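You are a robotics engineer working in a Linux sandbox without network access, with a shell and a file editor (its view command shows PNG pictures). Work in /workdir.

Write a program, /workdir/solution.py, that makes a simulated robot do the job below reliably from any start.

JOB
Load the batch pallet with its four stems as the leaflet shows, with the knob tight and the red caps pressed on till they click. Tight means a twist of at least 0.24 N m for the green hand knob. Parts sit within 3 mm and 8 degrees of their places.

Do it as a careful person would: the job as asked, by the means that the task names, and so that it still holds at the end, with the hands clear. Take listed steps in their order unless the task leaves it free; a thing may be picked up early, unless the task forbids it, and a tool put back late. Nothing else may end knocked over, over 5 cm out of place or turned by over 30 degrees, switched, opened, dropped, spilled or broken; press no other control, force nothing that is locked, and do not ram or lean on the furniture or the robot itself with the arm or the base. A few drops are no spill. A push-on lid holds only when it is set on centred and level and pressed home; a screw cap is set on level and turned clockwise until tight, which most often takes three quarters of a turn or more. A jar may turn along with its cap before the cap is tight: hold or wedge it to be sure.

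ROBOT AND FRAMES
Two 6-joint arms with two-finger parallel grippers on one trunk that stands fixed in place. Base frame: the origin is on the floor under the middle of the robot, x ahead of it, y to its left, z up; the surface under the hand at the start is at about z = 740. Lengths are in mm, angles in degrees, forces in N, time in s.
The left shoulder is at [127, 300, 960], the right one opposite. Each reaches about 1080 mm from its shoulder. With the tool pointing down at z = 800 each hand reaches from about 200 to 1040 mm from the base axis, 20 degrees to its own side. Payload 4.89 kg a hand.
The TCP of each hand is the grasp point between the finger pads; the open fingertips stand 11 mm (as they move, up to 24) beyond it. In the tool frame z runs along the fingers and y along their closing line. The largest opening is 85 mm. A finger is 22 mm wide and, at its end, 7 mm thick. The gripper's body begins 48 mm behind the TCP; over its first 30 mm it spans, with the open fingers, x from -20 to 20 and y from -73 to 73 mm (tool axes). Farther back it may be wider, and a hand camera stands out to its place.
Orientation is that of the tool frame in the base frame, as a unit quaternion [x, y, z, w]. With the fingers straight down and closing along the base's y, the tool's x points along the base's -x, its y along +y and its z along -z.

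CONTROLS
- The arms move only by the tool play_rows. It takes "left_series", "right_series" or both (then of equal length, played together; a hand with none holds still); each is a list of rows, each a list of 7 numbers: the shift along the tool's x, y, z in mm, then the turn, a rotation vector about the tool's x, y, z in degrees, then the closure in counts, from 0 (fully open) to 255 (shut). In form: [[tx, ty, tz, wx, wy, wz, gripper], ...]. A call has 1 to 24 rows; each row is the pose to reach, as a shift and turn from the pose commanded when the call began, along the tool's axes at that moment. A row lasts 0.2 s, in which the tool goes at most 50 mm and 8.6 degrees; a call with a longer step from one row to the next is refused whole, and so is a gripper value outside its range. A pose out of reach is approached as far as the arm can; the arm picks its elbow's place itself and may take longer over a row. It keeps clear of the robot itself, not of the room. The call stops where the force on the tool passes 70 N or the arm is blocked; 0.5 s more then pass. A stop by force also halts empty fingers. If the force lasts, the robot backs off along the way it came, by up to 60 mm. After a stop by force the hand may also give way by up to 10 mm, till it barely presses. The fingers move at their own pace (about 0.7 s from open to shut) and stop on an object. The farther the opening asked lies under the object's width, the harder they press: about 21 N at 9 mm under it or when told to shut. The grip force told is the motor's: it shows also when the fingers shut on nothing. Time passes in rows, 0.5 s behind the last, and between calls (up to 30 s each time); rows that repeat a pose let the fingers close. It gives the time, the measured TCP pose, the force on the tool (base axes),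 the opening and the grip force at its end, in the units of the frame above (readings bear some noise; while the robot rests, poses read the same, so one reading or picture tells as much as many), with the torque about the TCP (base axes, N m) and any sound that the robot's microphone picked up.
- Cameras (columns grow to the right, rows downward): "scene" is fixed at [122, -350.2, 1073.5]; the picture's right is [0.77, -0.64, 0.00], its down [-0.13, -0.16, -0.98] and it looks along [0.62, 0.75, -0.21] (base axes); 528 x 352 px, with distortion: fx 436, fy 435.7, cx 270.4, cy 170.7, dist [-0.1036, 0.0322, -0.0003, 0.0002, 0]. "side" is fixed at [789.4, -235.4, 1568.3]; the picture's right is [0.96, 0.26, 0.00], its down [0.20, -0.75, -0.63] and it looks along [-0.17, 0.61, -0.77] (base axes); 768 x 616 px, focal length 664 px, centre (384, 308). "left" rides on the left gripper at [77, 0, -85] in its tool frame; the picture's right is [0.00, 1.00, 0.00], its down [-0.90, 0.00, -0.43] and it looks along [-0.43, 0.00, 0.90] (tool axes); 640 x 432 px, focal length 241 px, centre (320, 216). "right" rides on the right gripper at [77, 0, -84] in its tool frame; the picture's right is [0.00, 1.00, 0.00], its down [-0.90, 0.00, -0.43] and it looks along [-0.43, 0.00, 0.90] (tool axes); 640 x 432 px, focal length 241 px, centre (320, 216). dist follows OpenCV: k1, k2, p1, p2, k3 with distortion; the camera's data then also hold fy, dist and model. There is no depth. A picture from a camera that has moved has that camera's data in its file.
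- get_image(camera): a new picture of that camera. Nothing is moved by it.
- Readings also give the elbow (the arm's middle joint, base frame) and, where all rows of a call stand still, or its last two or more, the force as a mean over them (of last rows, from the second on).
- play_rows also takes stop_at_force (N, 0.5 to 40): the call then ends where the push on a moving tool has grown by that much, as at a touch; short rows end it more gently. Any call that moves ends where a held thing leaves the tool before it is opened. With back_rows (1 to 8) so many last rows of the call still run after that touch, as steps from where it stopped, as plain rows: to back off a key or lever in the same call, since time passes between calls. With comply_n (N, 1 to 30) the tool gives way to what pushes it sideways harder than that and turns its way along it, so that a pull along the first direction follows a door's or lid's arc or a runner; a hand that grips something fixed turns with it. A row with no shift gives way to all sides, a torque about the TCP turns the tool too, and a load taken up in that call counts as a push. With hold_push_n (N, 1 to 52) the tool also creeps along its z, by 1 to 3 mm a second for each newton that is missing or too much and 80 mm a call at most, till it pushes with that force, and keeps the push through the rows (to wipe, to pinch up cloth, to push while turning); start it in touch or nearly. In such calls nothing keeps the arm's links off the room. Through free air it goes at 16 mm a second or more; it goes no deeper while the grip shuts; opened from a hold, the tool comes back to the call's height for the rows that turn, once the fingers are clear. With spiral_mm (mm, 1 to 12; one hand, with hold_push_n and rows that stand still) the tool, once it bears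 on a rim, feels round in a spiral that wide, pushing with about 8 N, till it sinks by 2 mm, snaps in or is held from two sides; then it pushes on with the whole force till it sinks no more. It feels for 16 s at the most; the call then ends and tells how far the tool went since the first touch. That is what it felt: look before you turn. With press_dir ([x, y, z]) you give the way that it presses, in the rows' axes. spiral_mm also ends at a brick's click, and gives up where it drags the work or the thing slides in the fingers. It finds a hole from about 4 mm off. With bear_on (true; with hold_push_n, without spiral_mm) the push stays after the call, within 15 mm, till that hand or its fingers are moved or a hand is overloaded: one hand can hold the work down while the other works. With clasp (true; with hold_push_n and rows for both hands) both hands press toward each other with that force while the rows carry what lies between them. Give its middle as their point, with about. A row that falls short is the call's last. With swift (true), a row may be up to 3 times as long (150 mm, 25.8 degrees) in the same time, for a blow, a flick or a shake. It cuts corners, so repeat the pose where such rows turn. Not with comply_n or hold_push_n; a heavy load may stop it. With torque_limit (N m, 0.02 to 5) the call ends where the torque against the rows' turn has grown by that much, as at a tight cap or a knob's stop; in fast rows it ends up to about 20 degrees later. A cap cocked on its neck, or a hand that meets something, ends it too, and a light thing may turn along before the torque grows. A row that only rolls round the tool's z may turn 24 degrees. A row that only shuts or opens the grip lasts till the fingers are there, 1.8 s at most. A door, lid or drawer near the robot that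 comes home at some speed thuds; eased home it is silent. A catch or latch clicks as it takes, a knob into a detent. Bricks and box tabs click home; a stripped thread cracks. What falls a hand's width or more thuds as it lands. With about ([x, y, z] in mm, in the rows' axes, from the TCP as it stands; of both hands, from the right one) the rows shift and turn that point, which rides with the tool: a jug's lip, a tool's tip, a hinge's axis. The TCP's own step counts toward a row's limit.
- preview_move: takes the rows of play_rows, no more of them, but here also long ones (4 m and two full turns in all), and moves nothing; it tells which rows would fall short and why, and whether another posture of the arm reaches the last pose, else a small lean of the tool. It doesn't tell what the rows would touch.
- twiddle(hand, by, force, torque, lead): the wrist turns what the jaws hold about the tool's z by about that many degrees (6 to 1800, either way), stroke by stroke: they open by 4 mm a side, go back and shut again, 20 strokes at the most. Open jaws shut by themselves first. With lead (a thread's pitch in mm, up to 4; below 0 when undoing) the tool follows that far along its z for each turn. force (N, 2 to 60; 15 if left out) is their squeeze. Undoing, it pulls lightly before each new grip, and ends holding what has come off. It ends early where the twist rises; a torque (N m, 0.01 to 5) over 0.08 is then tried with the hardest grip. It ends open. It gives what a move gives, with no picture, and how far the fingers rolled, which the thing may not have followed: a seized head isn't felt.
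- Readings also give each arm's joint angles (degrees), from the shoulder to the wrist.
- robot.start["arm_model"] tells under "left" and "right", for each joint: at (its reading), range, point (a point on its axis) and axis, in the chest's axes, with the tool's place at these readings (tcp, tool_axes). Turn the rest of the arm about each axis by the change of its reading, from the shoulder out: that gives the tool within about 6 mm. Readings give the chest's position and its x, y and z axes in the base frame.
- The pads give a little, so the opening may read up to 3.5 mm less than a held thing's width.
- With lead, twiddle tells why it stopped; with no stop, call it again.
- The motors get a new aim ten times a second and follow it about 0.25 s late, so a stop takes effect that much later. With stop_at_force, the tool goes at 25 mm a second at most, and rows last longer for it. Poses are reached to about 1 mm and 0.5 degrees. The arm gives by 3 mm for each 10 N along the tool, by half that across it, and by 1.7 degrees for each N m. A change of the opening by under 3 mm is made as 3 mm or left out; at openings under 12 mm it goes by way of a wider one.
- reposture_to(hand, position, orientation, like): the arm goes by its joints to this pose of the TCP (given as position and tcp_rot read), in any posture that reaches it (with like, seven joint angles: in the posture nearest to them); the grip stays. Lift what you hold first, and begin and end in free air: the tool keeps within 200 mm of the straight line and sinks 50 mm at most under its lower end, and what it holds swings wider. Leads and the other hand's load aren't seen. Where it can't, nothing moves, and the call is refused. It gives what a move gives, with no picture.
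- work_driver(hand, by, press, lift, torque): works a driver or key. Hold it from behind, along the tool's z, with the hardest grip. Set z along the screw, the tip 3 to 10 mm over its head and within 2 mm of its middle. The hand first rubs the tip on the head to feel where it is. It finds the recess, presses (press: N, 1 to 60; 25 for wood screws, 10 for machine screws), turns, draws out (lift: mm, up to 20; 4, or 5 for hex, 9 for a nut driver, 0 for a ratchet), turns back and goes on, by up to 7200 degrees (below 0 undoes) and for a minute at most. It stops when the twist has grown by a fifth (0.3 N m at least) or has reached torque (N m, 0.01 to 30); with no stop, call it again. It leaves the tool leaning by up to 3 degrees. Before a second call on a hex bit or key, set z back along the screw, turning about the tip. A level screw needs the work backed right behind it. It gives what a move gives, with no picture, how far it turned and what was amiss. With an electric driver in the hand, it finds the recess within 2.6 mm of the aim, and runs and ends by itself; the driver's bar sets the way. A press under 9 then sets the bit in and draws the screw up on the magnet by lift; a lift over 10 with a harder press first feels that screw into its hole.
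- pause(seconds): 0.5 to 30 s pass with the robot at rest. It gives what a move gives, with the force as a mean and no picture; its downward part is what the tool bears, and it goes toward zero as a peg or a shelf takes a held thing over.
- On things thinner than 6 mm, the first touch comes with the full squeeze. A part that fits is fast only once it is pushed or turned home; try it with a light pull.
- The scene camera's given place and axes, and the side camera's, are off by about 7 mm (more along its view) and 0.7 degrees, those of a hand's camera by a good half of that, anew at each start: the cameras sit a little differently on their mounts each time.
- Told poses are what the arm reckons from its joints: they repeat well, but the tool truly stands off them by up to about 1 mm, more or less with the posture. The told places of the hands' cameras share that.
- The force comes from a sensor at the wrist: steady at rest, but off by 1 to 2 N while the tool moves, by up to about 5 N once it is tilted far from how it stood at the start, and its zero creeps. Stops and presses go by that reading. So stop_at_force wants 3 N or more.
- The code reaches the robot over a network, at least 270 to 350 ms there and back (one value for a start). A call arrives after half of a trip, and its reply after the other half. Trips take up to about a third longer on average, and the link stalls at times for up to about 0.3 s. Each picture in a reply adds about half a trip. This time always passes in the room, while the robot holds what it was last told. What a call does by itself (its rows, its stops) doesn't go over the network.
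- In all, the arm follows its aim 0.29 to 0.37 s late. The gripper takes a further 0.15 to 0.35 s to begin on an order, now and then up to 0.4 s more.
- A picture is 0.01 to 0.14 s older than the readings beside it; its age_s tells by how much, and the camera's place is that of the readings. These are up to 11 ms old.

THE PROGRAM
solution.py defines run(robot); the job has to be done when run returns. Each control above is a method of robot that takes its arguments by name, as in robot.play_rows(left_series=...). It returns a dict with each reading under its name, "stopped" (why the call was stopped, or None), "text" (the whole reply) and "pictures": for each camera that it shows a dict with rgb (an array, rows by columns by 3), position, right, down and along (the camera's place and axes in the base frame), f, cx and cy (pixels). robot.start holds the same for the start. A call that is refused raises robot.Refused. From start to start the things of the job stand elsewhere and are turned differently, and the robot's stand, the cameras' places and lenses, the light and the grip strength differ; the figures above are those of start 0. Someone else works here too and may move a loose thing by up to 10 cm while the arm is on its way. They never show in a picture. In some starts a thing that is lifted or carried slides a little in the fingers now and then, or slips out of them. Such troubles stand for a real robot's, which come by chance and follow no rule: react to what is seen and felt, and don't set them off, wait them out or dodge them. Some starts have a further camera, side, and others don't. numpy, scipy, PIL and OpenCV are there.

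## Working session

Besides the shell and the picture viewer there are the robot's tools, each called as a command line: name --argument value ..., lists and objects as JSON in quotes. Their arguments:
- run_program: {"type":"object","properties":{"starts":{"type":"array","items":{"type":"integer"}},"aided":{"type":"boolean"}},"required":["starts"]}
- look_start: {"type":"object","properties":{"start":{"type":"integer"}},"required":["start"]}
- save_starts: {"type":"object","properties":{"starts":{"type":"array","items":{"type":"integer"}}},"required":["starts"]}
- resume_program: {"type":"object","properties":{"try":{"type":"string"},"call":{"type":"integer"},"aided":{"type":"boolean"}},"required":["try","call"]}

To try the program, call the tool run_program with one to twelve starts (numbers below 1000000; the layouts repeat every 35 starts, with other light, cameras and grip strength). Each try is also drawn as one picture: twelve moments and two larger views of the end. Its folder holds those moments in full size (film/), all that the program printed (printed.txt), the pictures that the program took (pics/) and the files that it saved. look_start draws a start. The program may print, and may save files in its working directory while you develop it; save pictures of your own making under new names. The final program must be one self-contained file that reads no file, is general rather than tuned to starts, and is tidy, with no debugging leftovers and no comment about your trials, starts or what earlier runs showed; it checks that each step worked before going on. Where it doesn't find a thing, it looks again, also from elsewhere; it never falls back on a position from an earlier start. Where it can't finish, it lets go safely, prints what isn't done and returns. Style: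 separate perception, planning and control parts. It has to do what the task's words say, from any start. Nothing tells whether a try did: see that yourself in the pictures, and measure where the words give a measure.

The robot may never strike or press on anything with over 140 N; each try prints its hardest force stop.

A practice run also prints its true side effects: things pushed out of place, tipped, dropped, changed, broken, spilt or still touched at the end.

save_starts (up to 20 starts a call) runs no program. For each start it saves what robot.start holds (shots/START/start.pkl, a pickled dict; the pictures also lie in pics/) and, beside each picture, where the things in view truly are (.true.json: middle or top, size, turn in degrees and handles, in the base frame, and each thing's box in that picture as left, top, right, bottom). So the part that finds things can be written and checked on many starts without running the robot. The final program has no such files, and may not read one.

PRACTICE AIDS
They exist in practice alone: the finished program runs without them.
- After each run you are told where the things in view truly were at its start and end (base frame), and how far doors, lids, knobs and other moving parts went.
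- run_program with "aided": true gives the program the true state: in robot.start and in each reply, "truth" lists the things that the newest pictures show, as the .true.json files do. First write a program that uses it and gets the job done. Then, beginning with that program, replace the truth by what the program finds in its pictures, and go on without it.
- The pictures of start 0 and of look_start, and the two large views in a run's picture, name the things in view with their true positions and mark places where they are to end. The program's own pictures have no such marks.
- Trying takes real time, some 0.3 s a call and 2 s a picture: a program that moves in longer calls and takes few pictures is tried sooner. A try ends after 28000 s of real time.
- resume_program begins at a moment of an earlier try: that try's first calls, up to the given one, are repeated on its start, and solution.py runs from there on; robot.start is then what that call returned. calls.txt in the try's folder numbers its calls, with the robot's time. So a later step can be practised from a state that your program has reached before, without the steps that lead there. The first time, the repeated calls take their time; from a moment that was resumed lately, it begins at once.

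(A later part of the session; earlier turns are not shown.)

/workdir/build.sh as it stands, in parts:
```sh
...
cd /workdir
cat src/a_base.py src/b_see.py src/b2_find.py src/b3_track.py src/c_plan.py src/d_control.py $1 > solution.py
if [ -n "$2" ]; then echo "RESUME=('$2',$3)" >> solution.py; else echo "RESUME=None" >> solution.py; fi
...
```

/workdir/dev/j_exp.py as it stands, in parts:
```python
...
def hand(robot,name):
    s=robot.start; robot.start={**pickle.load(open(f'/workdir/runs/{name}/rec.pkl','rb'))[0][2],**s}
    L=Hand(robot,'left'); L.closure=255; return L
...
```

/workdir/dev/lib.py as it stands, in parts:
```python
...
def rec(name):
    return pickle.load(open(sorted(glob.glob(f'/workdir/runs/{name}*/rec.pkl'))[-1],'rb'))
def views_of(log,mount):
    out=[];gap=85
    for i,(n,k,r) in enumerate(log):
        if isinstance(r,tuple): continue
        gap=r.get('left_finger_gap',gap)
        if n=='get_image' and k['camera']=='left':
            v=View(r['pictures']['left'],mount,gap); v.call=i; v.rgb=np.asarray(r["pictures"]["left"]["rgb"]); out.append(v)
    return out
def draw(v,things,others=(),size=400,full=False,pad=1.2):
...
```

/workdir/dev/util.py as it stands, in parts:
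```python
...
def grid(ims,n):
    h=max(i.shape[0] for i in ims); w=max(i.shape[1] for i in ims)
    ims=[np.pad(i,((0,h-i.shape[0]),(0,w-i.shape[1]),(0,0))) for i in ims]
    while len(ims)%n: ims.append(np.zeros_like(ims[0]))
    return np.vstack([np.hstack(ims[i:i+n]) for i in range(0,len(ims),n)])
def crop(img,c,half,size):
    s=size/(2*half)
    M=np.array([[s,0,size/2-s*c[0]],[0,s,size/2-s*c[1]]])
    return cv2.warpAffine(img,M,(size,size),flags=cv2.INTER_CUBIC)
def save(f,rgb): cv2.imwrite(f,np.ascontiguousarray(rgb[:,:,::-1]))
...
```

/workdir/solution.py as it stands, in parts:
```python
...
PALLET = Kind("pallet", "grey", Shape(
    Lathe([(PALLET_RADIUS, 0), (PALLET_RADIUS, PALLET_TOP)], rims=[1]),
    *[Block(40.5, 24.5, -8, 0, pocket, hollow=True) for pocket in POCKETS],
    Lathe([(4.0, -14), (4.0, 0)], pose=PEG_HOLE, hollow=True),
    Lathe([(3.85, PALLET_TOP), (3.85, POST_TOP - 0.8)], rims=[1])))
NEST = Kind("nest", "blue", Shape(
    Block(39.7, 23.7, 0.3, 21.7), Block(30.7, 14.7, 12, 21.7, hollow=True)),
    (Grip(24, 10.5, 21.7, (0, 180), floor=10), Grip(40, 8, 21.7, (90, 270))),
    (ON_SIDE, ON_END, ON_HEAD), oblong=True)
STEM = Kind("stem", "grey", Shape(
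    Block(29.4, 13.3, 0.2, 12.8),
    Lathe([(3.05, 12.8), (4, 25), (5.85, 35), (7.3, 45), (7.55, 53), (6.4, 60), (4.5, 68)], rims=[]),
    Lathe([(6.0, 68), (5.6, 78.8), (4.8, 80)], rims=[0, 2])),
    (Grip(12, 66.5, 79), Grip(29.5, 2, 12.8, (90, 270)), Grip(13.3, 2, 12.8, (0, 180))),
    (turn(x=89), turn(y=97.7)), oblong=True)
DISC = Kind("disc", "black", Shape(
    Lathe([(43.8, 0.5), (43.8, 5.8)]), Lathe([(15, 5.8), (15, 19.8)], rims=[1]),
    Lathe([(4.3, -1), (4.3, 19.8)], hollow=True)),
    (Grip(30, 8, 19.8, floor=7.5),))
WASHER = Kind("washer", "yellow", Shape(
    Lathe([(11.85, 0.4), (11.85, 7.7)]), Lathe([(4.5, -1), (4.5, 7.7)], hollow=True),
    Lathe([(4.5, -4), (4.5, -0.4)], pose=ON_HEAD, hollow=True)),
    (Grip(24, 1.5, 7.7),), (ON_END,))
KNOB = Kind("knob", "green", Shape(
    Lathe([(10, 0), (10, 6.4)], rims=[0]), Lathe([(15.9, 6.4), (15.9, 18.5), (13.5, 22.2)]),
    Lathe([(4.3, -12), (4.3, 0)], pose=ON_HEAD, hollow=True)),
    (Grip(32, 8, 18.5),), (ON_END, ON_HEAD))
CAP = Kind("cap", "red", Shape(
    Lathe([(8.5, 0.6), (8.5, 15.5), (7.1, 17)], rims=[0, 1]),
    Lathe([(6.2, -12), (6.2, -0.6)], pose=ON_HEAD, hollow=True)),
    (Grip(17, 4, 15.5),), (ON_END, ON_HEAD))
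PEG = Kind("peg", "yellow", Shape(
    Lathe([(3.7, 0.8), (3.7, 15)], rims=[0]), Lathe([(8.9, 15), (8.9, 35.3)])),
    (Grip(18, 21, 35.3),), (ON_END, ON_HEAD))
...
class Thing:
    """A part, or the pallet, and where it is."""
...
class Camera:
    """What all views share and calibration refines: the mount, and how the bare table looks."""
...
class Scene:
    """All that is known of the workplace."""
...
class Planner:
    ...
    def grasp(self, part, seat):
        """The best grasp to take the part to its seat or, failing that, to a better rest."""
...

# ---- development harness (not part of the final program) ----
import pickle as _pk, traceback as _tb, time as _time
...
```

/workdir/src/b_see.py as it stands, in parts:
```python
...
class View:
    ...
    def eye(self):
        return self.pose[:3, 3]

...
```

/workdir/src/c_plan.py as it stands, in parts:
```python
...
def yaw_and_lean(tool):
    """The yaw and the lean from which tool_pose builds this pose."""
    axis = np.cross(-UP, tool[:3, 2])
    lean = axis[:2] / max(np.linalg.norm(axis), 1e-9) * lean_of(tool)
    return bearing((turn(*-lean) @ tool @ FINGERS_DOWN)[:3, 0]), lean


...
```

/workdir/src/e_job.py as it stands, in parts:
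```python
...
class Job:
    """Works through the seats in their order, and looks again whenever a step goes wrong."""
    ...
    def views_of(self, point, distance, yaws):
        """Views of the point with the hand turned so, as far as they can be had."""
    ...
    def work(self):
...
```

```bash
cd /workdir; for s in 24 27 16; do echo "== $s"; grep -n "corner\|height\|peck\|press\|twiddle\|trial\|TROUBLE\|cpu\|set down" runs/019_start$s/log.txt | cut -d: -f2- | cut -c1-130 | awk '{printf "%s | ", $0} /height|TROUBLE|twid|trial|press/ {printf "\n"}' | sed -n '5,70p'; done
```

```text
== 24
[114] corner [1 -1] 8.2 [-0.7, 1.4, 0.3] | [116] height 0.45 | 
[134] corner [-1 1] 7.8 [0.0, -0.6, 0.2] | [136] height 0.25 | 
[152] corner [-1 1] 8.1 [-0.7, 1.0, -0.2] | [154] height 0.41 | 
[170] corner [-1 -1] 7.6 [-1.5, 0.8, 0.3] | [172] height 0.06 | 
[189] peck 39.0 [-0.6, 0.3, -1.4] None | [190] press 8 stopped in row 8 (left hand): it sank and bears again, or is held from two sides; the commanded pose is now the meas | 
[191] height 1.12 | 
[209] peck 0.09 [0.1, 0.1, 0.6] None | [209] height 0.09 | 
[226] peck 8.0 [-0.3, -0.1, 0.2] None | [226] height 8.0 | 
[227] twiddle None 720.0 [0.40 -0.28 6.5] [11.5 [0.30 -0.66]] 47.5 | 
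[231] twiddle None 720.0 [0.43 -0.32 4.9] [-0.11 [0.46 -0.57]] 47.1 | 
[235] twiddle None 720.0 [0.49 -0.55 3.8] [0.23 [-0.57 -0.34]] 47.1 | 
[239] twiddle the twist at the wrist rose to the torque asked for 96.0 [0.11 0.31 3.0] [-66.1 [0.10 -0.06]] 46.7 | 
[243] trial twist stopped in row 5 (left hand): the torque grew by the amount asked; the commanded pose is now the measured one [- | 
[258] peck 0.88 [-0.2, 0.2, 1.6] None | [258] height 0.88 | 
[259] press 23.0 None snap [595.7 441.4 861.8] [-4.3, -0.7, 22.4] | 
[275] peck 0.96 [0.6, -0.4, 1.0] None | [275] height 0.96 | 
[276] press 23.0 None snap [519.2 460.2 862.0] [-1.6, -2.1, 23.0] | 
[292] peck 0.89 [-0.1, 0.3, 1.9] None | [292] height 0.89 | 
[293] press 23.0 None snap [500.4 384.8 862.3] [-4.5, 0.1, 21.3] | 
[309] peck 0.36 [0.0, -0.4, 1.7] None | [309] height 0.36 | 
[310] press 23.0 None snap [576.3 366.5 861.6] [-1.7, 1.4, 22.0] | 
[329] peck -0.23 [0.3, 0.3, 1.1] None | [329] height -0.23 | 
[339] cpu 38.4 | == 27
[102] peck 7.8 [0.1, -1.1, 0.8] None | [103] press 8 stopped in row 8 (left hand): it sank and bears again, or is held from two sides; the commanded pose is now the meas | 
[104] height 1.05 | 
[120] corner [1 1] 7.9 [-0.5, 0.0, -1.3] | [122] height 0.26 | 
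[141] corner [1 -1] 7.5 [-0.4, -0.6, -0.6] | [143] height -0.52 | 
[154] TROUBLE the part slipped out of the fingers | 
[203] TROUBLE a part is no longer where it was | 
[233] corner [1 -1] 7.8 [0.7, 0.0, -0.1] | [235] height 0.20 | 
[303] corner [-1 1] 7.9 [1.1, 0.5, 1.7] | [305] height 0.20 | 
[324] peck 0.17 [1.5, -0.6, 0.7] None | [324] height 0.17 | 
[342] peck 0.06 [1.3, -1.0, 1.9] None | [342] height 0.06 | 
[359] peck 7.8 [0.9, -0.8, 0.6] None | [359] height 7.8 | 
[360] twiddle None 720.0 [0.16 0.31 7.1] [10.2 [-0.27 -0.83]] 47.1 | 
[364] twiddle None 720.0 [-0.11 0.32 4.1] [-0.00 [0.92 -0.11]] 47.5 | 
[368] twiddle None 720.0 [-0.23 -0.50 2.2] [0.11 [-0.57 0.23]] 47.5 | 
[372] twiddle the twist at the wrist rose to the torque asked for 98.0 [-0.38 0.11 1.88] [-65.0 [-0.25 0.03]] 47.1 | 
[376] trial twist stopped in row 5 (left hand): the torque grew by the amount asked; the commanded pose is now the measured one [0 | 
[391] peck 0.50 [1.2, -0.9, 1.0] None | [391] height 0.50 | 
[392] press 23.0 None snap [641.1 360.0 861.2] [-1.5, -0.6, 22.7] | 
[408] peck 0.80 [1.4, -0.6, 1.7] None | [408] height 0.80 | 
[409] press 23.0 None snap [667.9 433.0 862.1] [-0.8, -0.9, 22.2] | 
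[426] peck 10.1 [1.2, -0.9, 0.3] None | [427] press 8 stopped in row 8 (left hand): it sank and bears again, or is held from two sides; the commanded pose is now the meas | 
[428] height 0.47 | 
[429] press 23.0 None snap [595.2 460.4 862.4] [-3.7, -1.6, 21.6] | 
[445] peck 9.2 [2.2, -0.7, -0.7] None | [445] height 9.2 | 
[446] press 23.0 None snap [567.5 387.7 861.8] [-1.3, -1.0, 22.2] | 
[464] peck 9.8 [1.2, -0.6, 0.0] None | [465] press 10 None None [596.0 351.6 807.7] [-1.0, -0.4, 9.6] | 
[466] height 9.8 | 
[471] peck 9.7 [1.0, -0.8, 0.0] None | [472] press 10 None None [596.0 351.6 807.5] [-1.2, -0.5, 9.9] | 
[473] height 9.6 | 
[478] peck 9.8 [1.9, 0.0, 0.0] None | [479] press 10 None None [595.9 351.4 807.6] [-0.9, -0.1, 9.6] | 
[480] height 9.8 | 
[481] TROUBLE the peg didn't go into its seat | 
[494] peck 0.81 [0.9, -0.4, 0.0] None | [494] height 0.81 | 
[505] cpu 184.9 | == 16
[102] peck 0.26 [0.3, 0.4, 1.1] None | [102] height 0.26 | 
[119] corner [-1 1] 7.5 [-0.7, -0.8, -0.6] | [121] height -0.06 | 
[139] corner [1 1] 7.8 [0.0, -0.6, -0.7] | [141] height -0.02 | 
[158] corner [-1 -1] 7.8 [-1.5, 1.0, 0.1] | [160] height 0.20 | 
[177] corner [1 1] 7.9 [0.5, -0.4, -0.9] | [179] height 0.20 | 
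[197] peck 0.60 [-0.1, 0.4, 0.9] None | [197] height 0.60 | 
[215] peck -0.22 [-0.1, 0.8, 0.7] None | [215] height -0.22 | 
[232] peck 7.8 [-0.2, 0.7, 0.7] None | [232] height 7.8 | 
[233] twiddle None 720.0 [0.27 0.35 7.0] [11.4 [-0.66 -0.30]] 48.0 | 
[237] twiddle None 720.0 [-0.10 -0.13 5.4] [0.11 [-0.34 -0.34]] 47.2 | 
[241] twiddle None 720.0 [0.12 0.26 4.0] [0.34 [-0.34 0.34]] 47.2 | 
[245] twiddle the twist at the wrist rose to the torque asked for 26.0 [0.01 -0.70 3.7] [24.8 [0.11 0.02]] 47.2 | 
[249] trial twist None [-0.02, -0.02, 0.12] | 
[250] twiddle the twist at the wrist rose to the torque asked for 7.0 [-0.85 -0.16 4.0] [-21.3 [0.47 0.03]] 47.2 | 
[254] trial twist stopped in row 4 (left hand): the torque grew by the amount asked; the commanded pose is now the measured one [- | 
[269] peck 0.73 [0.5, 1.3, 1.2] None | [269] height 0.73 | 
[270] press 23.0 None snap [743.2 351.5 859.3] [-1.3, -0.2, 20.0] | 
[286] peck 0.79 [0.5, 1.4, 0.9] None | [286] height 0.79 | 
[287] press 23.0 None snap [781.7 419.9 857.8] [-1.2, 2.1, 20.1] | 
[304] peck 0.77 [1.1, 0.7, 1.0] None | [304] height 0.77 | 
[305] press 23.0 None snap [712.5 457.7 858.8] [-1.9, -0.5, 20.8] | 
[321] peck 0.71 [1.3, 1.4, 1.0] None | [321] height 0.71 | 
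[322] press 23.0 None snap [675.0 388.6 859.2] [0.3, 2.1, 19.1] | 
[338] set down [713.8 68.5 749.4] | [364] set down [700.0 80.1 739.7] | [387] peck 3.8 [-0.2, 1.6, 1.9] None | [388] press 10 None None [688.4 332.5 804.0] [-1.5, 2.6, 10.0] | 
[389] height 3.6 | 
[394] peck 5.3 [-0.4, 2.1, 2.2] None | [395] press 10 None None [688.9 332.6 804.0] [-2.1, 2.5, 10.0] | 
[396] height 5.2 | 
[401] peck 6.2 [0.1, 2.0, 1.8] None | [402] press 10 None None [688.5 332.3 803.9] [-1.7, 2.3, 9.6] | 
[403] height 6.1 | 
[404] TROUBLE the peg didn't go into its seat | 
[418] peck 7.3 [0.2, 2.4, 1.3] None | [419] press 10 None None [695.2 330.3 803.7] [-1.8, 1.0, 9.5] | 
[420] height 7.3 | 
[425] peck 7.9 [-0.1, 2.2, 1.4] None | [426] press 10 None None [695.3 330.1 803.5] [0.2, 1.5, 9.0] | 
[427] height 7.8 | 
[432] peck 9.0 [0.3, 1.9, 1.4] None | [433] press 10 None None [696.0 329.7 803.6] [-2.2, 1.6, 11.7] | 
[434] height 8.9 | 
[435] TROUBLE the peg didn't go into its seat | 
[441] set down [600.0 540.1 739.7] | [466] set down [600.0 540.1 739.7] | [489] peck -0.47 [0.7, 0.9, 0.9] None | [489] height -0.47 | 
[500] cpu 55.5 | 
```

View /workdir/runs/019_start16/film.png

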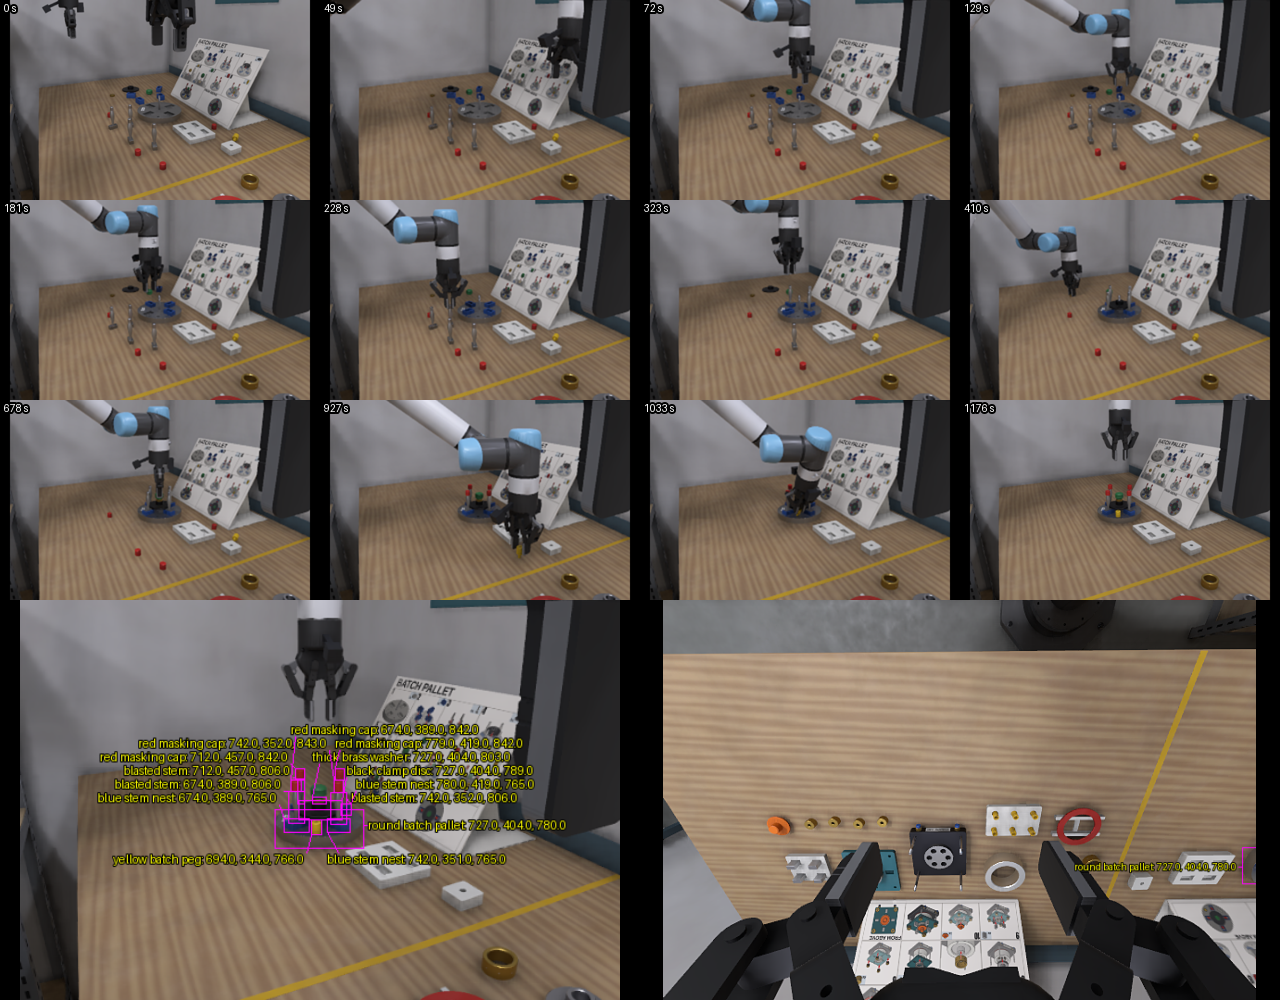

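```bash
cd /workdir && sed -n '/pick peg/,$p' runs/019_start27/log.txt | grep -v "assembly\|sits [nscdwk]" | cut -c1-150 | head -40; echo; sed -n '/pick peg/,$p' runs/019_start16/log.txt | grep -v "assembly\|sits [nscdwk]" | cut -c1-150 | head -48
```

```text
[450] pick peg [567.2 227.8 757.8] [15.1 [0.00 -0.00]] 35 True
[453]    part peg 0.94/67 [0.36 0.37 0.00 0.00 0.00 0.02]
[456] grip 17.5 35.9 [1.1, -0.3, 0.1]
[457]    in hand 0.94/58 [0.23 -0.11 0.03 0.00 -0.31 0.00]
[457] insert peg [-110.4 [0.29 -0.11]]
[459]    in hand 0.77/62 [0.04 -0.05 0.76 -0.00 4.0 0.08]
[462]    in hand 0.65/61 [0.03 0.00 0.04 0.00 -0.20 0.01]
[462]    slid 0.83/64 [4.0 0.13 -4.7 -0.00 0.42 0.59]
[464] peck 9.8 [1.2, -0.6, 0.0] None
[465] press 10 None None [596.0 351.6 807.7] [-1.0, -0.4, 9.6]
[466] eased [595.6 351.6 807.8] [2.5, 0.0, 2.6]
[466] height 9.8
[469]    in hand 0.82/63 [0.01 0.02 0.03 0.00 -0.36 0.12]
[471] peck 9.7 [1.0, -0.8, 0.0] None
[472] press 10 None None [596.0 351.6 807.5] [-1.2, -0.5, 9.9]
[473] eased [596.0 351.6 807.6] [-0.2, -0.5, 4.6]
[473] height 9.6
[476]    in hand 0.79/63 [-0.00 0.02 0.04 -0.00 -0.06 0.15]
[478] peck 9.8 [1.9, 0.0, 0.0] None
[479] press 10 None None [595.9 351.4 807.6] [-0.9, -0.1, 9.6]
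[480] eased [596.0 351.4 807.7] [0.7, 0.3, 5.1]
[480] height 9.8
[481] TROUBLE the peg didn't go into its seat
[487] insert peg [63.6 [3.3 -1.65]]
[489]    in hand 0.68/63 [-0.02 -0.04 0.18 0.00 0.93 -0.20]
[489]    slid 0.88/58 [-5.2 -0.01 4.7 0.00 -3.4 -0.17]
[492]    in hand 0.93/58 [-0.01 0.04 0.16 0.00 -0.60 -0.11]
[494] peck 0.81 [0.9, -0.4, 0.0] None
[494] height 0.81
[497]    sits peg 1.00/63 [-0.12 -0.15 0.52 0.55 0.25 160.3] 0.54 0.42
[504]    sits peg 0.95/118 [-0.29 -0.07 0.88 0.95 0.30 160.3] 0.88 0.70
[505] cpu 184.9

[331] pick peg [852.8 111.0 749.4] [38.3 [0.00 -0.00]] 35 False
[334]    part peg 0.88/86 [0.00 0.15 0.72 0.68 0.00 -0.00]
[337] grip 17.6 26.0 [0.0, 1.5, 0.1]
[338]    in hand 0.93/88 [-0.03 0.04 -0.16 0.00 1.39 0.04]
[338] set down [713.8 68.5 749.4]
[340]    in hand 0.90/88 [-0.00 0.07 -0.01 -0.00 0.30 -0.17]
[346]    part peg 0.76/86 [0.00 0.35 0.47 0.34 0.00 -0.00]
[346]    identify peg [700.0 80.1 740.5] [(0.48, 73), (0.77, 86), (0.52, 92)]
[353]    identify peg [692.0 86.0 740.5] [(0.35, 111), (0.86, 154), (0.43, 169)]
[353] loose [('peg', [700.0, 80.0, 749.0], 90)]
[357]    identify peg [692.0 86.0 740.5] [(0.45, 105), (0.91, 142), (0.4, 153)]
[357] loose [('peg', [700.0, 80.0, 749.0], 90)]
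[357] pick peg [699.6 80.2 749.4] [-40.1 [-25.8 -30.6]] 35 False
[360]    part peg 0.87/67 [0.00 0.75 -0.36 1.09 0.00 -0.00]
[363] grip 18.1 26.0 [0.6, 1.2, -0.2]
[364]    in hand 0.95/43 [0.23 0.02 -0.92 -0.00 0.05 -0.17]
[364] set down [700.0 80.1 739.7]
[367]    in hand 0.95/43 [-0.10 0.03 0.47 -0.00 -3.0 -0.09]
[373]    part peg 0.84/69 [1.82 -0.81 0.00 0.00 0.00 0.03]
[373] pick peg [698.1 79.6 757.8] [10.0 [0.00 -0.00]] 35 True
[376]    part peg 0.95/65 [-0.82 0.46 0.00 0.00 0.00 0.02]
[379] grip 18.1 25.5 [0.1, 1.3, 0.1]
[380]    in hand 0.96/50 [0.13 0.03 -0.00 0.00 -0.38 -0.06]
[380] insert peg [-118.7 [0.33 -0.18]]
[382]    in hand 0.70/55 [0.03 0.09 0.00 -0.00 4.1 -0.03]
[382]    slid 0.80/64 [-0.87 0.19 -10.0 -0.08 -25.9 -0.37]
[385]    in hand 0.87/62 [-0.01 -0.00 -0.10 -0.00 -1.20 0.01]
[387] peck 3.8 [-0.2, 1.6, 1.9] None
[388] press 10 None None [688.4 332.5 804.0] [-1.5, 2.6, 10.0]
[389] eased [688.6 332.6 804.1] [-0.2, 2.7, 4.2]
[389] height 3.6
[392]    in hand 0.81/62 [0.04 0.00 1.25 0.00 0.08 -0.07]
[394] peck 5.3 [-0.4, 2.1, 2.2] None
[395] press 10 None None [688.9 332.6 804.0] [-2.1, 2.5, 10.0]
[396] eased [689.0 332.7 804.1] [-0.5, 2.4, 3.9]
[396] height 5.2
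[399]    in hand 0.82/62 [0.03 0.00 1.22 0.00 0.23 -0.05]
[401] peck 6.2 [0.1, 2.0, 1.8] None
[402] press 10 None None [688.5 332.3 803.9] [-1.7, 2.3, 9.6]
[403] eased [688.7 332.4 804.0] [-0.7, 2.5, 5.8]
[403] height 6.1
[404] TROUBLE the peg didn't go into its seat
[410] insert peg [-88.4 [27.1 0.61]]
[413]    in hand 0.79/65 [0.00 -0.00 1.14 -0.00 0.35 0.01]
[416]    in hand 0.88/64 [-0.00 0.01 0.60 -0.00 -0.56 -0.13]
[418] peck 7.3 [0.2, 2.4, 1.3] None
[419] press 10 None None [695.2 330.3 803.7] [-1.8, 1.0, 9.5]
[420] eased [695.3 330.4 803.8] [-0.8, 2.7, 5.4]
```

```bash
cd /workdir && cat > /tmp/s.py <<'E'
exec(open('/workdir/dev/lib.py').read())
ims=[]
for name,calls in (('019_start27',(457,459,462,489)),('019_start16',(380,382,385,413))):
    log=rec(name)
    for c in calls:
        rgb=np.asarray(log[c][2]['pictures']['left']['rgb'])
        ims.append(crop(rgb,(320,262),55,330))
save('/tmp/a.png',grid(ims,4))
E
python3 /tmp/s.py
```

```text
(no output)
```

View /tmp/a.png

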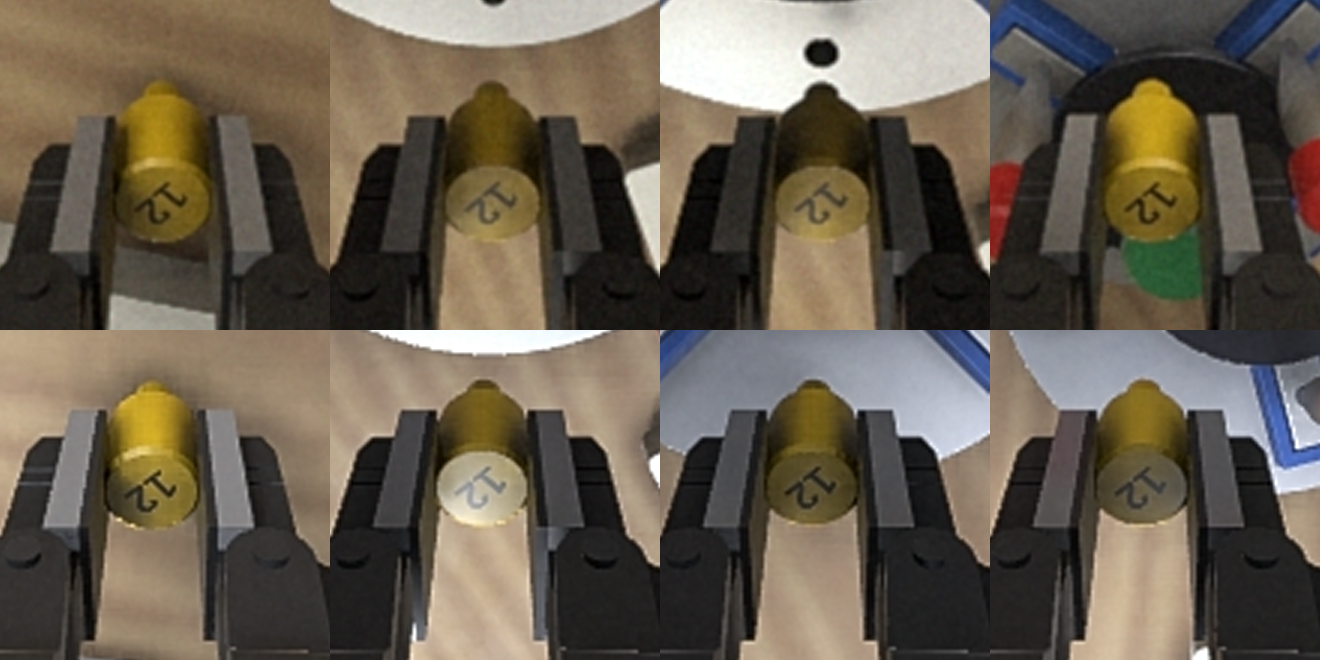

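```bash
cd /workdir && grep -n "calib" runs/019_start27/log.txt runs/019_start16/log.txt; cat >> dev/lib.py <<'E'
def replay(name, upto, job='/workdir/src/e_job.py', src=None):
    """Runs the run's own solution.py offline up to a call; returns its globals and the Job."""
    class Stop(BaseException): pass
    log=rec(name); G={'OFFLINE':True}
    code=open(src or sorted(glob.glob(f'/workdir/runs/{name}*/solution.py'))[-1]).read().split('# ---- development harness')[0]
    exec(compile(code,'solution','exec'),G); G['dbg']=lambda *a:None
    class R:
        start=log[0][2]; i=0
        class Refused(Exception): pass
        def __getattr__(s,n):
            def call(**k):
                R.i+=1
                if R.i>upto: raise Stop
                assert log[R.i][0]==n,(R.i,n,log[R.i][0])
                if isinstance(log[R.i][2],tuple): raise R.Refused(log[R.i][2][1])
                return log[R.i][2]
            return call
    J=G['Job'](R())
    try: J.work()
    except Stop: pass
    return G,J,log
def state(J):
    """The job's state rebuilt from the current sources."""
    kinds={k.name:k for k in (PALLET,NEST,STEM,DISC,WASHER,KNOB,CAP,PEG)}
    sc=Scene(); old=J.scene; m={id(t):Thing(kinds[t.kind.name],t.pose) for t in old.things}
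    sc.pallet=m[id(old.pallet)]; sc.loose=[m[id(t)] for t in old.loose]; sc.shelf=old.shelf
    sc.floor.__dict__.update(old.floor.__dict__)
    for a,b in zip(sc.seats,old.seats): a.part=m[id(b.part)] if b.part else None; a.done=b.done
    cam=Camera(); cam.mount=J.hand.camera.mount; cam.wood=J.hand.camera.wood
    return sc,cam,(m[id(J.load)] if J.load else None)
E
cat > /tmp/s.py <<'E'
exec(open('/workdir/dev/lib.py').read())
ims=[];S=[]
for name,calls in (('019_start27',(457,459,462,489)),('019_start16',(380,382,385,413))):
    G,J,log=replay(name,calls[0])
    sc,cam,load=state(J); held=J.grasp.held
    V=[v for v in views_of(log,cam) if v.call in calls]
    S.append((cam.mount,cam.wood,held,[(log[v.call][2]['pictures']['left'],log[v.call-1][2]['left_finger_gap']) for v in V]))
    for v in V: ims.append(draw(v,[Thing(PEG,v.tool@held)],size=330))
pickle.dump(S,open('/tmp/peg.pkl','wb'))
save('/tmp/a.png',grid(ims,4))
E
time python3 /tmp/s.py
```

```text
runs/019_start27/log.txt:4:[37] calib 0.88/3097 [0.49 -1.94 -5.1 -0.01 -0.05 0.10] [617.3 410.4 740.5] -65.4
runs/019_start16/log.txt:4:[37] calib 0.85/3107 [2.4 4.5 -10.5 0.11 -0.01 0.09] [727.8 404.3 740.5] -73.6
Looking again: the part slipped out of the fingers.
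Looking again: a part is no longer where it was.
real	3m46.337s
user	3m40.686s
sys	0m2.019s
```

View /tmp/a.png

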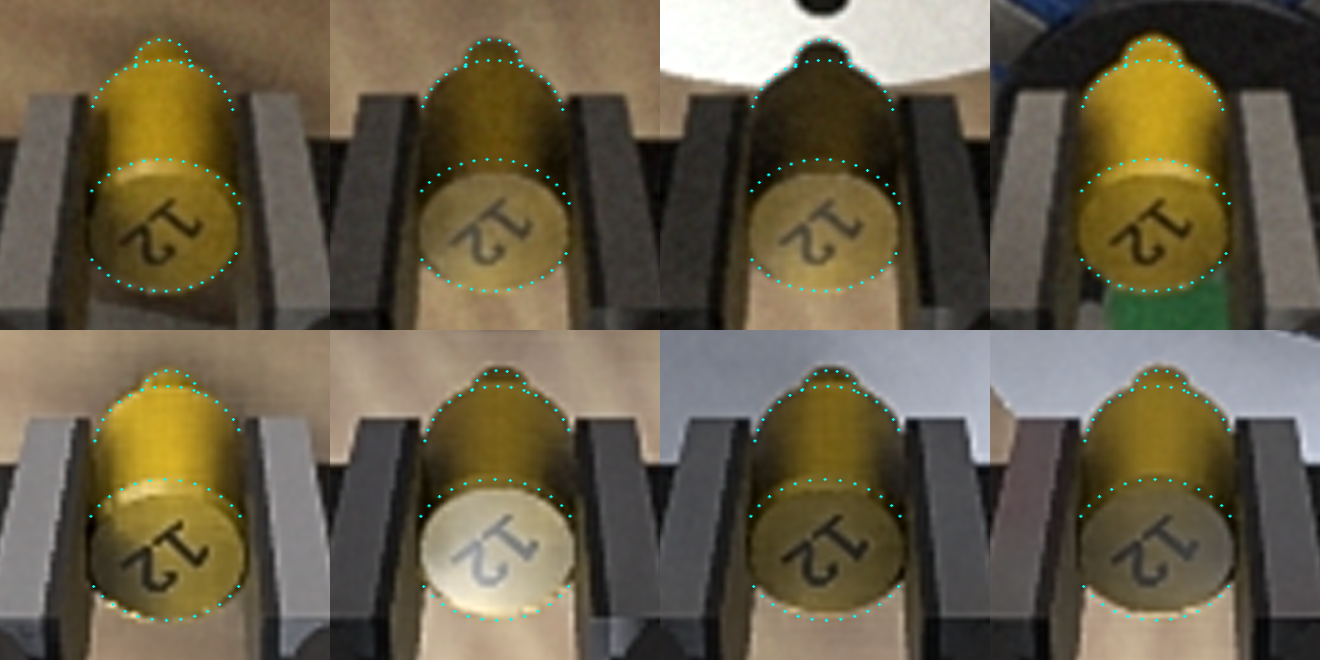

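```bash
cd /workdir && cat > /tmp/s.py <<'E'
exec(open('/workdir/dev/lib.py').read())
for f in sorted(glob.glob('/workdir/runs/0[01]*/rec.pkl'))[:16]:
    L=pickle.load(open(f,'rb'))
    if not any(n=='twiddle' for n,k,r in L): continue
    print(f); last=None
    for i,(n,k,r) in enumerate(L):
        if isinstance(r,tuple): continue
        if n=='twiddle' or 'torque_limit' in k: print(' ',i,n,{a:b for a,b in k.items() if a not in('left_series','hand')},r.get('fingers rolled'),(r['stopped'] or '')[:50],r['left_ft_torque'],r['left_position'][2])
        T=r.get('truth')
        if T:
            T=T['things'] if isinstance(T,dict) else T
            s=[(t['name'][:12],t['centre'][2]) for t in T if any(w in t['name'] for w in('disc','washer','knob'))]
            if s!=last and s and max(z for _,z in s)>780: print('   ',i,s)
            last=s
E
python3 /tmp/s.py | tail -40; cat > /tmp/s2.py <<'E'
exec(open('/workdir/dev/lib.py').read())
log=rec('019_start16')
def yaw(r):
    P=np.eye(4);P[:3,:3]=Rotation.from_quat(r['left_tcp_rot']).as_matrix(); return round(yaw_and_lean(P)[0],1)
for i in range(241,256):
    n,k,r=log[i]; print(i,n,yaw(r),r['left_finger_gap'],r['left_ft_torque'],r['left_ft_force'],r.get('strokes'),r.get('heard'))
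E
python3 /tmp/s2.py; grep "sits" runs/019_start16/log.txt | tail -16
```

```text
    154 [('black clamp ', 877.0), ('thick brass ', 744.0)]
    156 [('black clamp ', 844.0), ('thick brass ', 744.0)]
    158 [('black clamp ', 831.0), ('thick brass ', 744.0)]
    159 [('black clamp ', 808.0), ('thick brass ', 744.0)]
    160 [('black clamp ', 789.0), ('thick brass ', 744.0)]
    171 [('black clamp ', 789.0), ('thick brass ', 877.0)]
    173 [('black clamp ', 789.0), ('thick brass ', 838.0)]
    175 [('black clamp ', 789.0), ('thick brass ', 825.0)]
    176 [('black clamp ', 789.0), ('thick brass ', 803.0)]
  195 twiddle {'by': 720, 'force': 20, 'torque': 0.3, 'lead': 1.25} 720.0  [-0.02, -0.03, 0.02] 843.9
  197 twiddle {'by': 720, 'force': 20, 'torque': 0.3, 'lead': 1.25} 720.0  [-0.02, -0.02, 0.01] 842.3
  199 twiddle {'by': 720, 'force': 20, 'torque': 0.3, 'lead': 1.25} 720.0  [0.0, -0.03, 0.01] 840.4
  201 twiddle {'by': 720, 'force': 20, 'torque': 0.3, 'lead': 1.25} 121.0 the twist at the wrist rose to the torque asked fo [-0.02, 0.0, 0.01] 839.9
    201 [('black clamp ', 789.0), ('thick brass ', 802.0)]
    219 [('black clamp ', 788.0), ('thick brass ', 802.0)]
    220 [('black clamp ', 789.0), ('thick brass ', 802.0)]
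    236 [('black clamp ', 788.0), ('thick brass ', 802.0)]
    237 [('black clamp ', 789.0), ('thick brass ', 802.0)]
    253 [('black clamp ', 788.0), ('thick brass ', 802.0)]
    254 [('black clamp ', 789.0), ('thick brass ', 802.0)]
    270 [('black clamp ', 788.0), ('thick brass ', 802.0)]
    271 [('black clamp ', 789.0), ('thick brass ', 802.0)]
    288 [('black clamp ', 788.0), ('thick brass ', 802.0)]
    289 [('black clamp ', 789.0), ('thick brass ', 802.0)]
/workdir/runs/009_start27/rec.pkl
    157 [('black clamp ', 879.0), ('thick brass ', 744.0)]
    159 [('black clamp ', 845.0), ('thick brass ', 744.0)]
    160 [('black clamp ', 844.0), ('thick brass ', 744.0)]
    161 [('black clamp ', 832.0), ('thick brass ', 744.0)]
    162 [('black clamp ', 803.0), ('thick brass ', 744.0)]
    163 [('black clamp ', 789.0), ('thick brass ', 744.0)]
    175 [('black clamp ', 789.0), ('thick brass ', 878.0)]
    177 [('black clamp ', 789.0), ('thick brass ', 838.0)]
    179 [('black clamp ', 789.0), ('thick brass ', 825.0)]
    180 [('black clamp ', 789.0), ('thick brass ', 803.0)]
  199 twiddle {'by': 720, 'force': 20, 'torque': 0.3, 'lead': 1.25} 720.0  [0.07, 0.1, 0.0] 843.5
  201 twiddle {'by': 720, 'force': 20, 'torque': 0.3, 'lead': 1.25} 720.0  [0.03, -0.03, -0.01] 842.0
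  203 twiddle {'by': 720, 'force': 20, 'torque': 0.3, 'lead': 1.25} 720.0  [0.08, 0.08, -0.01] 839.7
  205 twiddle {'by': 720, 'force': 20, 'torque': 0.3, 'lead': 1.25} 121.0 the twist at the wrist rose to the torque asked fo [0.11, 0.08, 0.0] 839.5
    205 [('black clamp ', 788.0), ('thick brass ', 802.0)]
241 twiddle 0.3 47.2 [-0.22, 0.0, 0.0] [0.0, 1.5, -0.1] 6 None
242 play_rows 0.3 41.2 [-0.13, 0.02, 0.0] [0.2, 0.9, 0.0] None None
243 play_rows -0.2 41.2 [-0.16, -0.07, 0.01] [-0.3, 1.1, -0.1] None None
244 play_rows -0.2 30.8 [-0.22, -0.04, 0.0] [-0.8, 0.4, 0.0] None None
245 twiddle 24.8 47.2 [-0.16, 0.02, 0.0] [0.2, 1.1, -0.2] 2 None
246 play_rows 24.8 41.2 [-0.14, 0.0, 0.01] [0.0, 1.0, -0.2] None None
247 play_rows 0.2 41.2 [-0.2, 0.02, -0.01] [0.2, 1.3, -0.1] None None
248 play_rows 0.2 31.6 [-0.1, 0.05, 0.01] [-0.4, 4.4, 0.7] None None
249 play_rows -5.2 30.8 [-0.02, -0.02, 0.12] [0.4, 1.2, -0.4] None None
250 twiddle -21.3 47.2 [-0.19, 0.01, 0.0] [0.2, 1.3, -0.1] 2 None
251 play_rows -21.3 41.2 [-0.16, 0.0, 0.01] [0.1, 1.0, -0.2] None None
252 play_rows 0.1 41.2 [-0.17, 0.01, -0.01] [0.2, 1.1, -0.2] None None
253 play_rows 0.1 31.6 [-0.2, 0.03, 0.0] [0.2, 1.0, -0.2] None None
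254 play_rows -0.1 31.6 [-0.47, 0.07, 0.06] [0.3, 2.0, 0.0] None None
255 play_rows -0.1 40.7 [-0.2, 0.03, 0.0] [0.4, 1.4, 0.0] None None
[499]    sits nest 0.94/84 [0.09 0.10 -1.05 0.32 0.42 0.60] 1.07 0.60
[499]    sits nest 0.90/72 [-0.19 0.08 -0.15 0.36 0.13 0.28] 0.22 0.38
[499]    sits nest 0.93/83 [0.13 0.18 -0.69 -0.38 0.12 0.07] 0.75 0.40
[499]    sits nest 0.94/99 [0.42 0.13 -0.98 -0.76 -0.36 -179.2] 1.12 0.75
[499]    sits stem 0.94/125 [-0.23 -0.49 -0.04 -0.32 -0.05 -0.25] 0.39 0.32
[499]    sits stem 0.96/130 [-0.17 -0.58 -0.38 -0.39 0.09 -0.31] 0.50 0.40
[499]    sits stem 0.76/95 [-0.24 0.23 -0.25 -0.03 0.34 -179.7] 0.35 0.28
[499]    sits stem 0.88/117 [-0.34 -0.35 -0.55 -0.01 0.04 -1.01] 0.72 1.01
[499]    sits disc 0.93/423 [0.07 0.08 -0.16 -0.03 -0.86 34.9] 0.18 0.84
[499]    sits washer 0.00/0 [0.03 0.20 0.00 0.00 0.00 40.2] 0.20 0.00
[499]    sits knob 0.87/317 [-0.06 -0.39 0.45 -0.42 -0.11 70.0] 0.58 0.41
[499]    sits cap 0.94/142 [-0.26 0.09 0.56 0.33 -0.16 29.4] 0.63 0.36
[499]    sits cap 0.93/123 [-0.54 0.31 0.19 0.15 -0.33 11.3] 0.68 0.37
[499]    sits cap 0.91/114 [0.23 0.35 -0.12 0.36 0.60 -4.4] 0.45 0.70
[499]    sits cap 0.94/147 [0.48 0.34 0.05 -0.04 0.33 5.3] 0.63 0.34
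[499]    sits peg 0.95/114 [-0.15 0.24 0.23 -1.69 -0.30 -164.6] 0.47 1.18
```

```bash
cd /workdir && sed -n '/^\[14[6-9]\] pick/,/^\[305\]/p' runs/019_start27/log.txt | grep -v "assembly\|sits [nscdwk]" | cut -c1-170 | awk '!/identify/ || n++<12' | head -70; grep -c identify runs/019_start27/log.txt
```

```text
[146] pick stem [416.8 50.2 780.4] [-42.0 [-0.00 -0.00]] 29 True
[149]    part stem 0.93/108 [-0.03 -0.02 0.00 0.00 0.00 -0.01]
[152] grip 11.8 35.7 [0.6, -0.5, 0.1]
[153]    in hand 0.98/127 [-0.06 -0.09 -0.02 -0.00 -0.04 0.14]
[153] insert stem [-64.9 [0.03 0.01]]
[154] TROUBLE the part slipped out of the fingers
[167]    identify stem [506.0 -82.0 740.5] [(0.39, 184), (0.45, 171), (0.47, 177)]
[167]    identify stem [484.0 -8.0 740.5] [(0.4, 190), (0.41, 184), (0.68, 177)]
[167]    identify stem [550.0 -118.0 740.5] [(0.35, 169), (0.41, 169), (0.48, 158)]
[167]    identify stem [510.0 -128.0 740.5] [(0.36, 173), (0.41, 169), (0.42, 158)]
[167]    identify stem [612.0 160.0 740.5] [(0.36, 127), (0.45, 120), (0.4, 101)]
[167]    identify stem [460.0 18.0 740.5] [(0.4, 196), (0.41, 184), (0.69, 177)]
[167]    identify stem [708.0 166.0 740.5] [(0.23, 112), (0.34, 102), (0.41, 110)]
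[167]    identify stem [602.0 328.0 762.5] [(0.28, 127), (0.46, 87), (0.42, 83)]
[167]    identify stem [604.0 380.0 762.5] [(0.32, 76), (0.44, 91), (0.42, 69)]
[167]    identify stem [552.0 -80.0 740.5] [(0.36, 177), (0.46, 161), (0.42, 150)]
[167]    identify stem [622.0 264.0 740.5] [(0.3, 129), (0.39, 125), (0.37, 76)]
[167]    identify stem [590.0 70.0 740.5] [(0.21, 173), (0.38, 172), (0.29, 164)]
[199] loose [('disc', [332.0, 529.0, 750.0], 0), ('peg', [567.0, 228.0, 758.0], 0), ('knob', [446.0, 689.0, 752.0], 0), ('washer', [677.0, 655.0, 744.0], 0), ('cap', [344
[199] pick stem [528.3 -35.0 780.4] [92.0 [0.00 0.00]] 29 True
[203]    part stem 0.72/108 [-0.12 -0.15 0.00 0.00 0.00 -0.52]
[203] TROUBLE a part is no longer where it was
[217] loose [('disc', [332.0, 529.0, 750.0], 0), ('peg', [567.0, 228.0, 758.0], 0), ('knob', [446.0, 689.0, 752.0], 0), ('washer', [677.0, 655.0, 744.0], 0), ('cap', [344
[217] pick stem [528.4 -35.1 780.4] [91.6 [0.00 0.00]] 29 True
[220]    part stem 0.76/108 [0.15 -0.23 0.00 0.00 0.00 0.27]
[223] grip 12.2 35.3 [0.7, -0.8, 0.5]
[224]    in hand 0.81/126 [-0.08 0.11 -0.00 -0.00 0.48 -0.37]
[224] insert stem [-65.1 [-0.43 -0.20]]
[227]    in hand 0.93/126 [-0.01 -0.08 0.02 0.00 -0.33 0.74]
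[230]    in hand 0.93/126 [-0.00 -0.01 -0.00 -0.00 0.12 -0.77]
[233] corner [1 -1] 7.8 [0.7, 0.0, -0.1]
[235] height 0.20
[288] loose [('disc', [332.0, 529.0, 750.0], 0), ('peg', [567.0, 228.0, 758.0], 0), ('knob', [446.0, 689.0, 752.0], 0), ('washer', [677.0, 655.0, 744.0], 0), ('cap', [344
[288] pick stem [472.8 2.7 751.4] [-40.3 [24.4 28.7]] 29 True
[292]    part stem 0.71/146 [0.00 0.31 -0.02 0.12 0.00 0.02]
[295] grip 11.8 36.3 [0.8, -0.5, 0.7]
[296]    in hand 0.81/156 [0.17 0.19 -0.44 -0.00 -2.0 1.36]
[296] insert stem [23.3 [22.9 -53.3]]
[300]    in hand 0.82/158 [0.04 0.17 0.72 -0.00 2.2 -1.17]
[303] corner [-1 1] 7.9 [1.1, 0.5, 1.7]
[305] height 0.20
153
```

View /workdir/runs/019_start27/film.png

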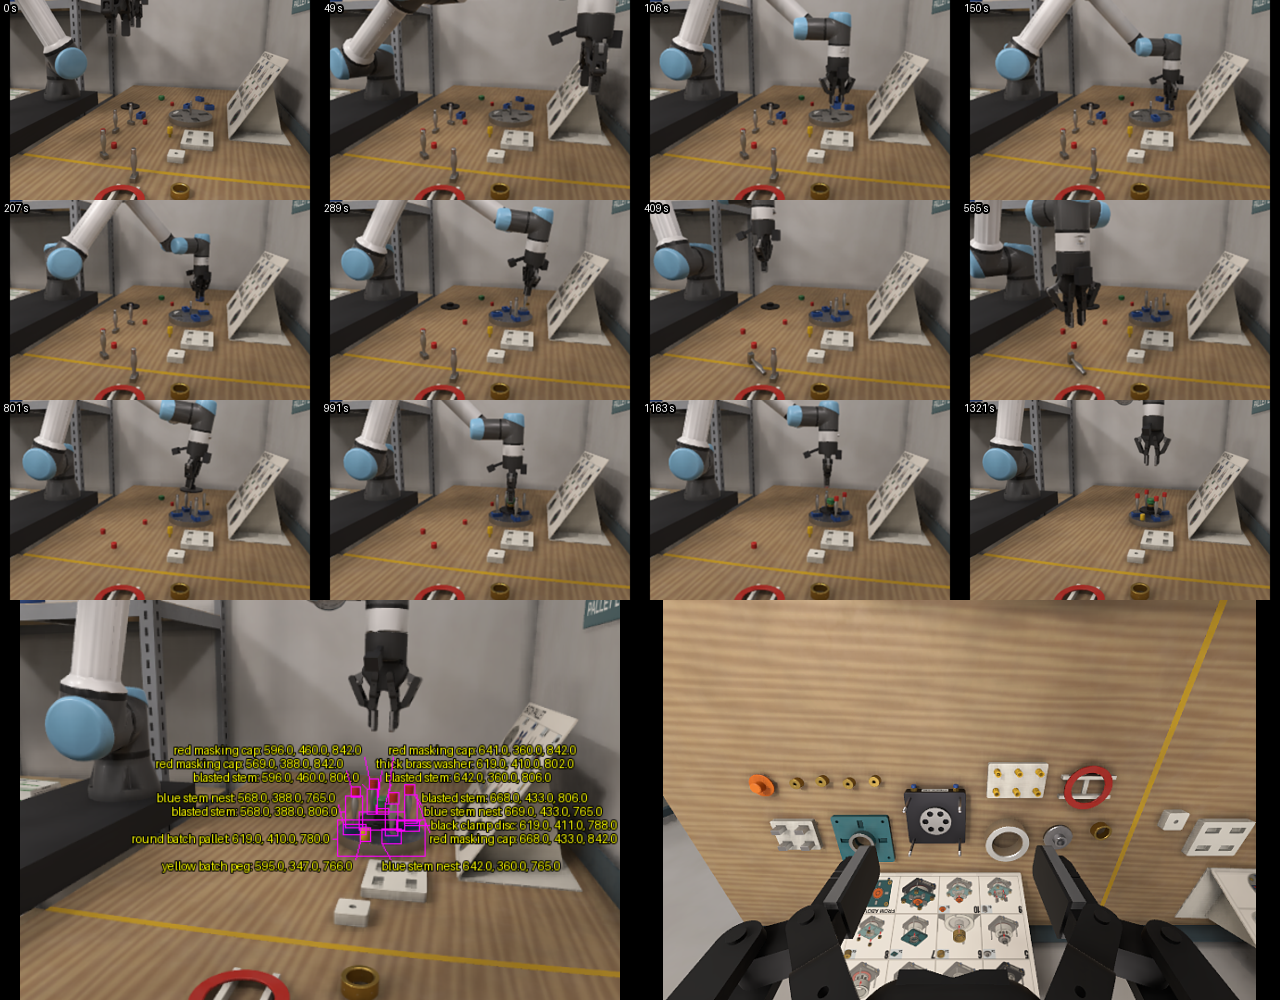

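```bash
cd /workdir && grep "vanished" runs/019_start*/log.txt; grep identify runs/019_start27/log.txt | python3 -c "
import sys,re
for l in sys.stdin:
    sh=[float(x) for x in re.findall(r'\((0\.\d+|1\.0),',l)]
    if max(sh)>0.52 and not l.startswith('[37]'): print(l.rstrip()[:120])
"; grep -n "loose" runs/019_start27/log.txt | grep -o "('stem'[^)]*)" 
```

```text
runs/019_start16/log.txt:[449]    vanished peg [600.0 540.1 757.8] 0.14/33
[167]    identify stem [484.0 -8.0 740.5] [(0.4, 190), (0.41, 184), (0.68, 177)]
[167]    identify stem [460.0 18.0 740.5] [(0.4, 196), (0.41, 184), (0.69, 177)]
[171]    identify stem [482.0 -6.0 740.5] [(0.39, 256), (0.34, 246), (0.58, 246)]
[171]    identify stem [454.0 22.0 740.5] [(0.26, 270), (0.34, 246), (0.58, 246)]
[175]    identify stem [482.0 -6.0 740.5] [(0.36, 255), (0.37, 245), (0.61, 242)]
[175]    identify stem [454.0 22.0 740.5] [(0.25, 270), (0.41, 245), (0.61, 242)]
[199]    identify stem [484.0 -10.0 740.5] [(0.35, 315), (0.45, 315), (0.74, 303)]
[203]    identify stem [528.3 -35.0 740.5] [(0.72, 108), (0.36, 118), (0.42, 119)]
[217]    identify stem [528.4 -35.1 740.5] [(0.86, 282)]
[242]    identify stem [482.0 -6.0 740.5] [(0.33, 267), (0.4, 245), (0.58, 240)]
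[242]    identify stem [454.0 22.0 740.5] [(0.3, 279), (0.37, 246), (0.58, 240)]
[246]    identify stem [482.0 -6.0 740.5] [(0.33, 270), (0.38, 246), (0.59, 240)]
[246]    identify stem [456.0 22.0 740.5] [(0.26, 270), (0.38, 246), (0.59, 240)]
[250]    identify stem [482.0 -6.0 740.5] [(0.29, 271), (0.36, 245), (0.58, 242)]
[250]    identify stem [454.0 22.0 740.5] [(0.29, 282), (0.36, 245), (0.58, 242)]
[256]    identify stem [484.0 -8.0 740.5] [(0.35, 288), (0.43, 279), (0.69, 274)]
[256]    identify stem [456.0 22.0 740.5] [(0.36, 295), (0.43, 279), (0.69, 274)]
[260]    identify stem [484.0 -8.0 740.5] [(0.29, 277), (0.39, 251), (0.56, 241)]
[260]    identify stem [456.0 20.0 740.5] [(0.28, 276), (0.37, 246), (0.56, 241)]
[264]    identify stem [480.0 -4.0 740.5] [(0.37, 277), (0.4, 246), (0.59, 243)]
[288]    identify stem [482.0 -8.0 740.5] [(0.32, 277), (0.48, 312), (0.74, 296)]
('stem', [528.0, -35.0, 780.0], 0)
('stem', [381.0, 227.0, 780.0], 0)
('stem', [417.0, 50.0, 780.0], 0)
('stem', [407.0, 314.0, 780.0], 0)
('stem', [528.0, -35.0, 780.0], 0)
('stem', [473.0, 3.0, 751.0], 98)
('stem', [473.0, 3.0, 751.0], 98)
('stem', [528.0, -35.0, 780.0], 0)
('stem', [473.0, 3.0, 751.0], 98)
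```

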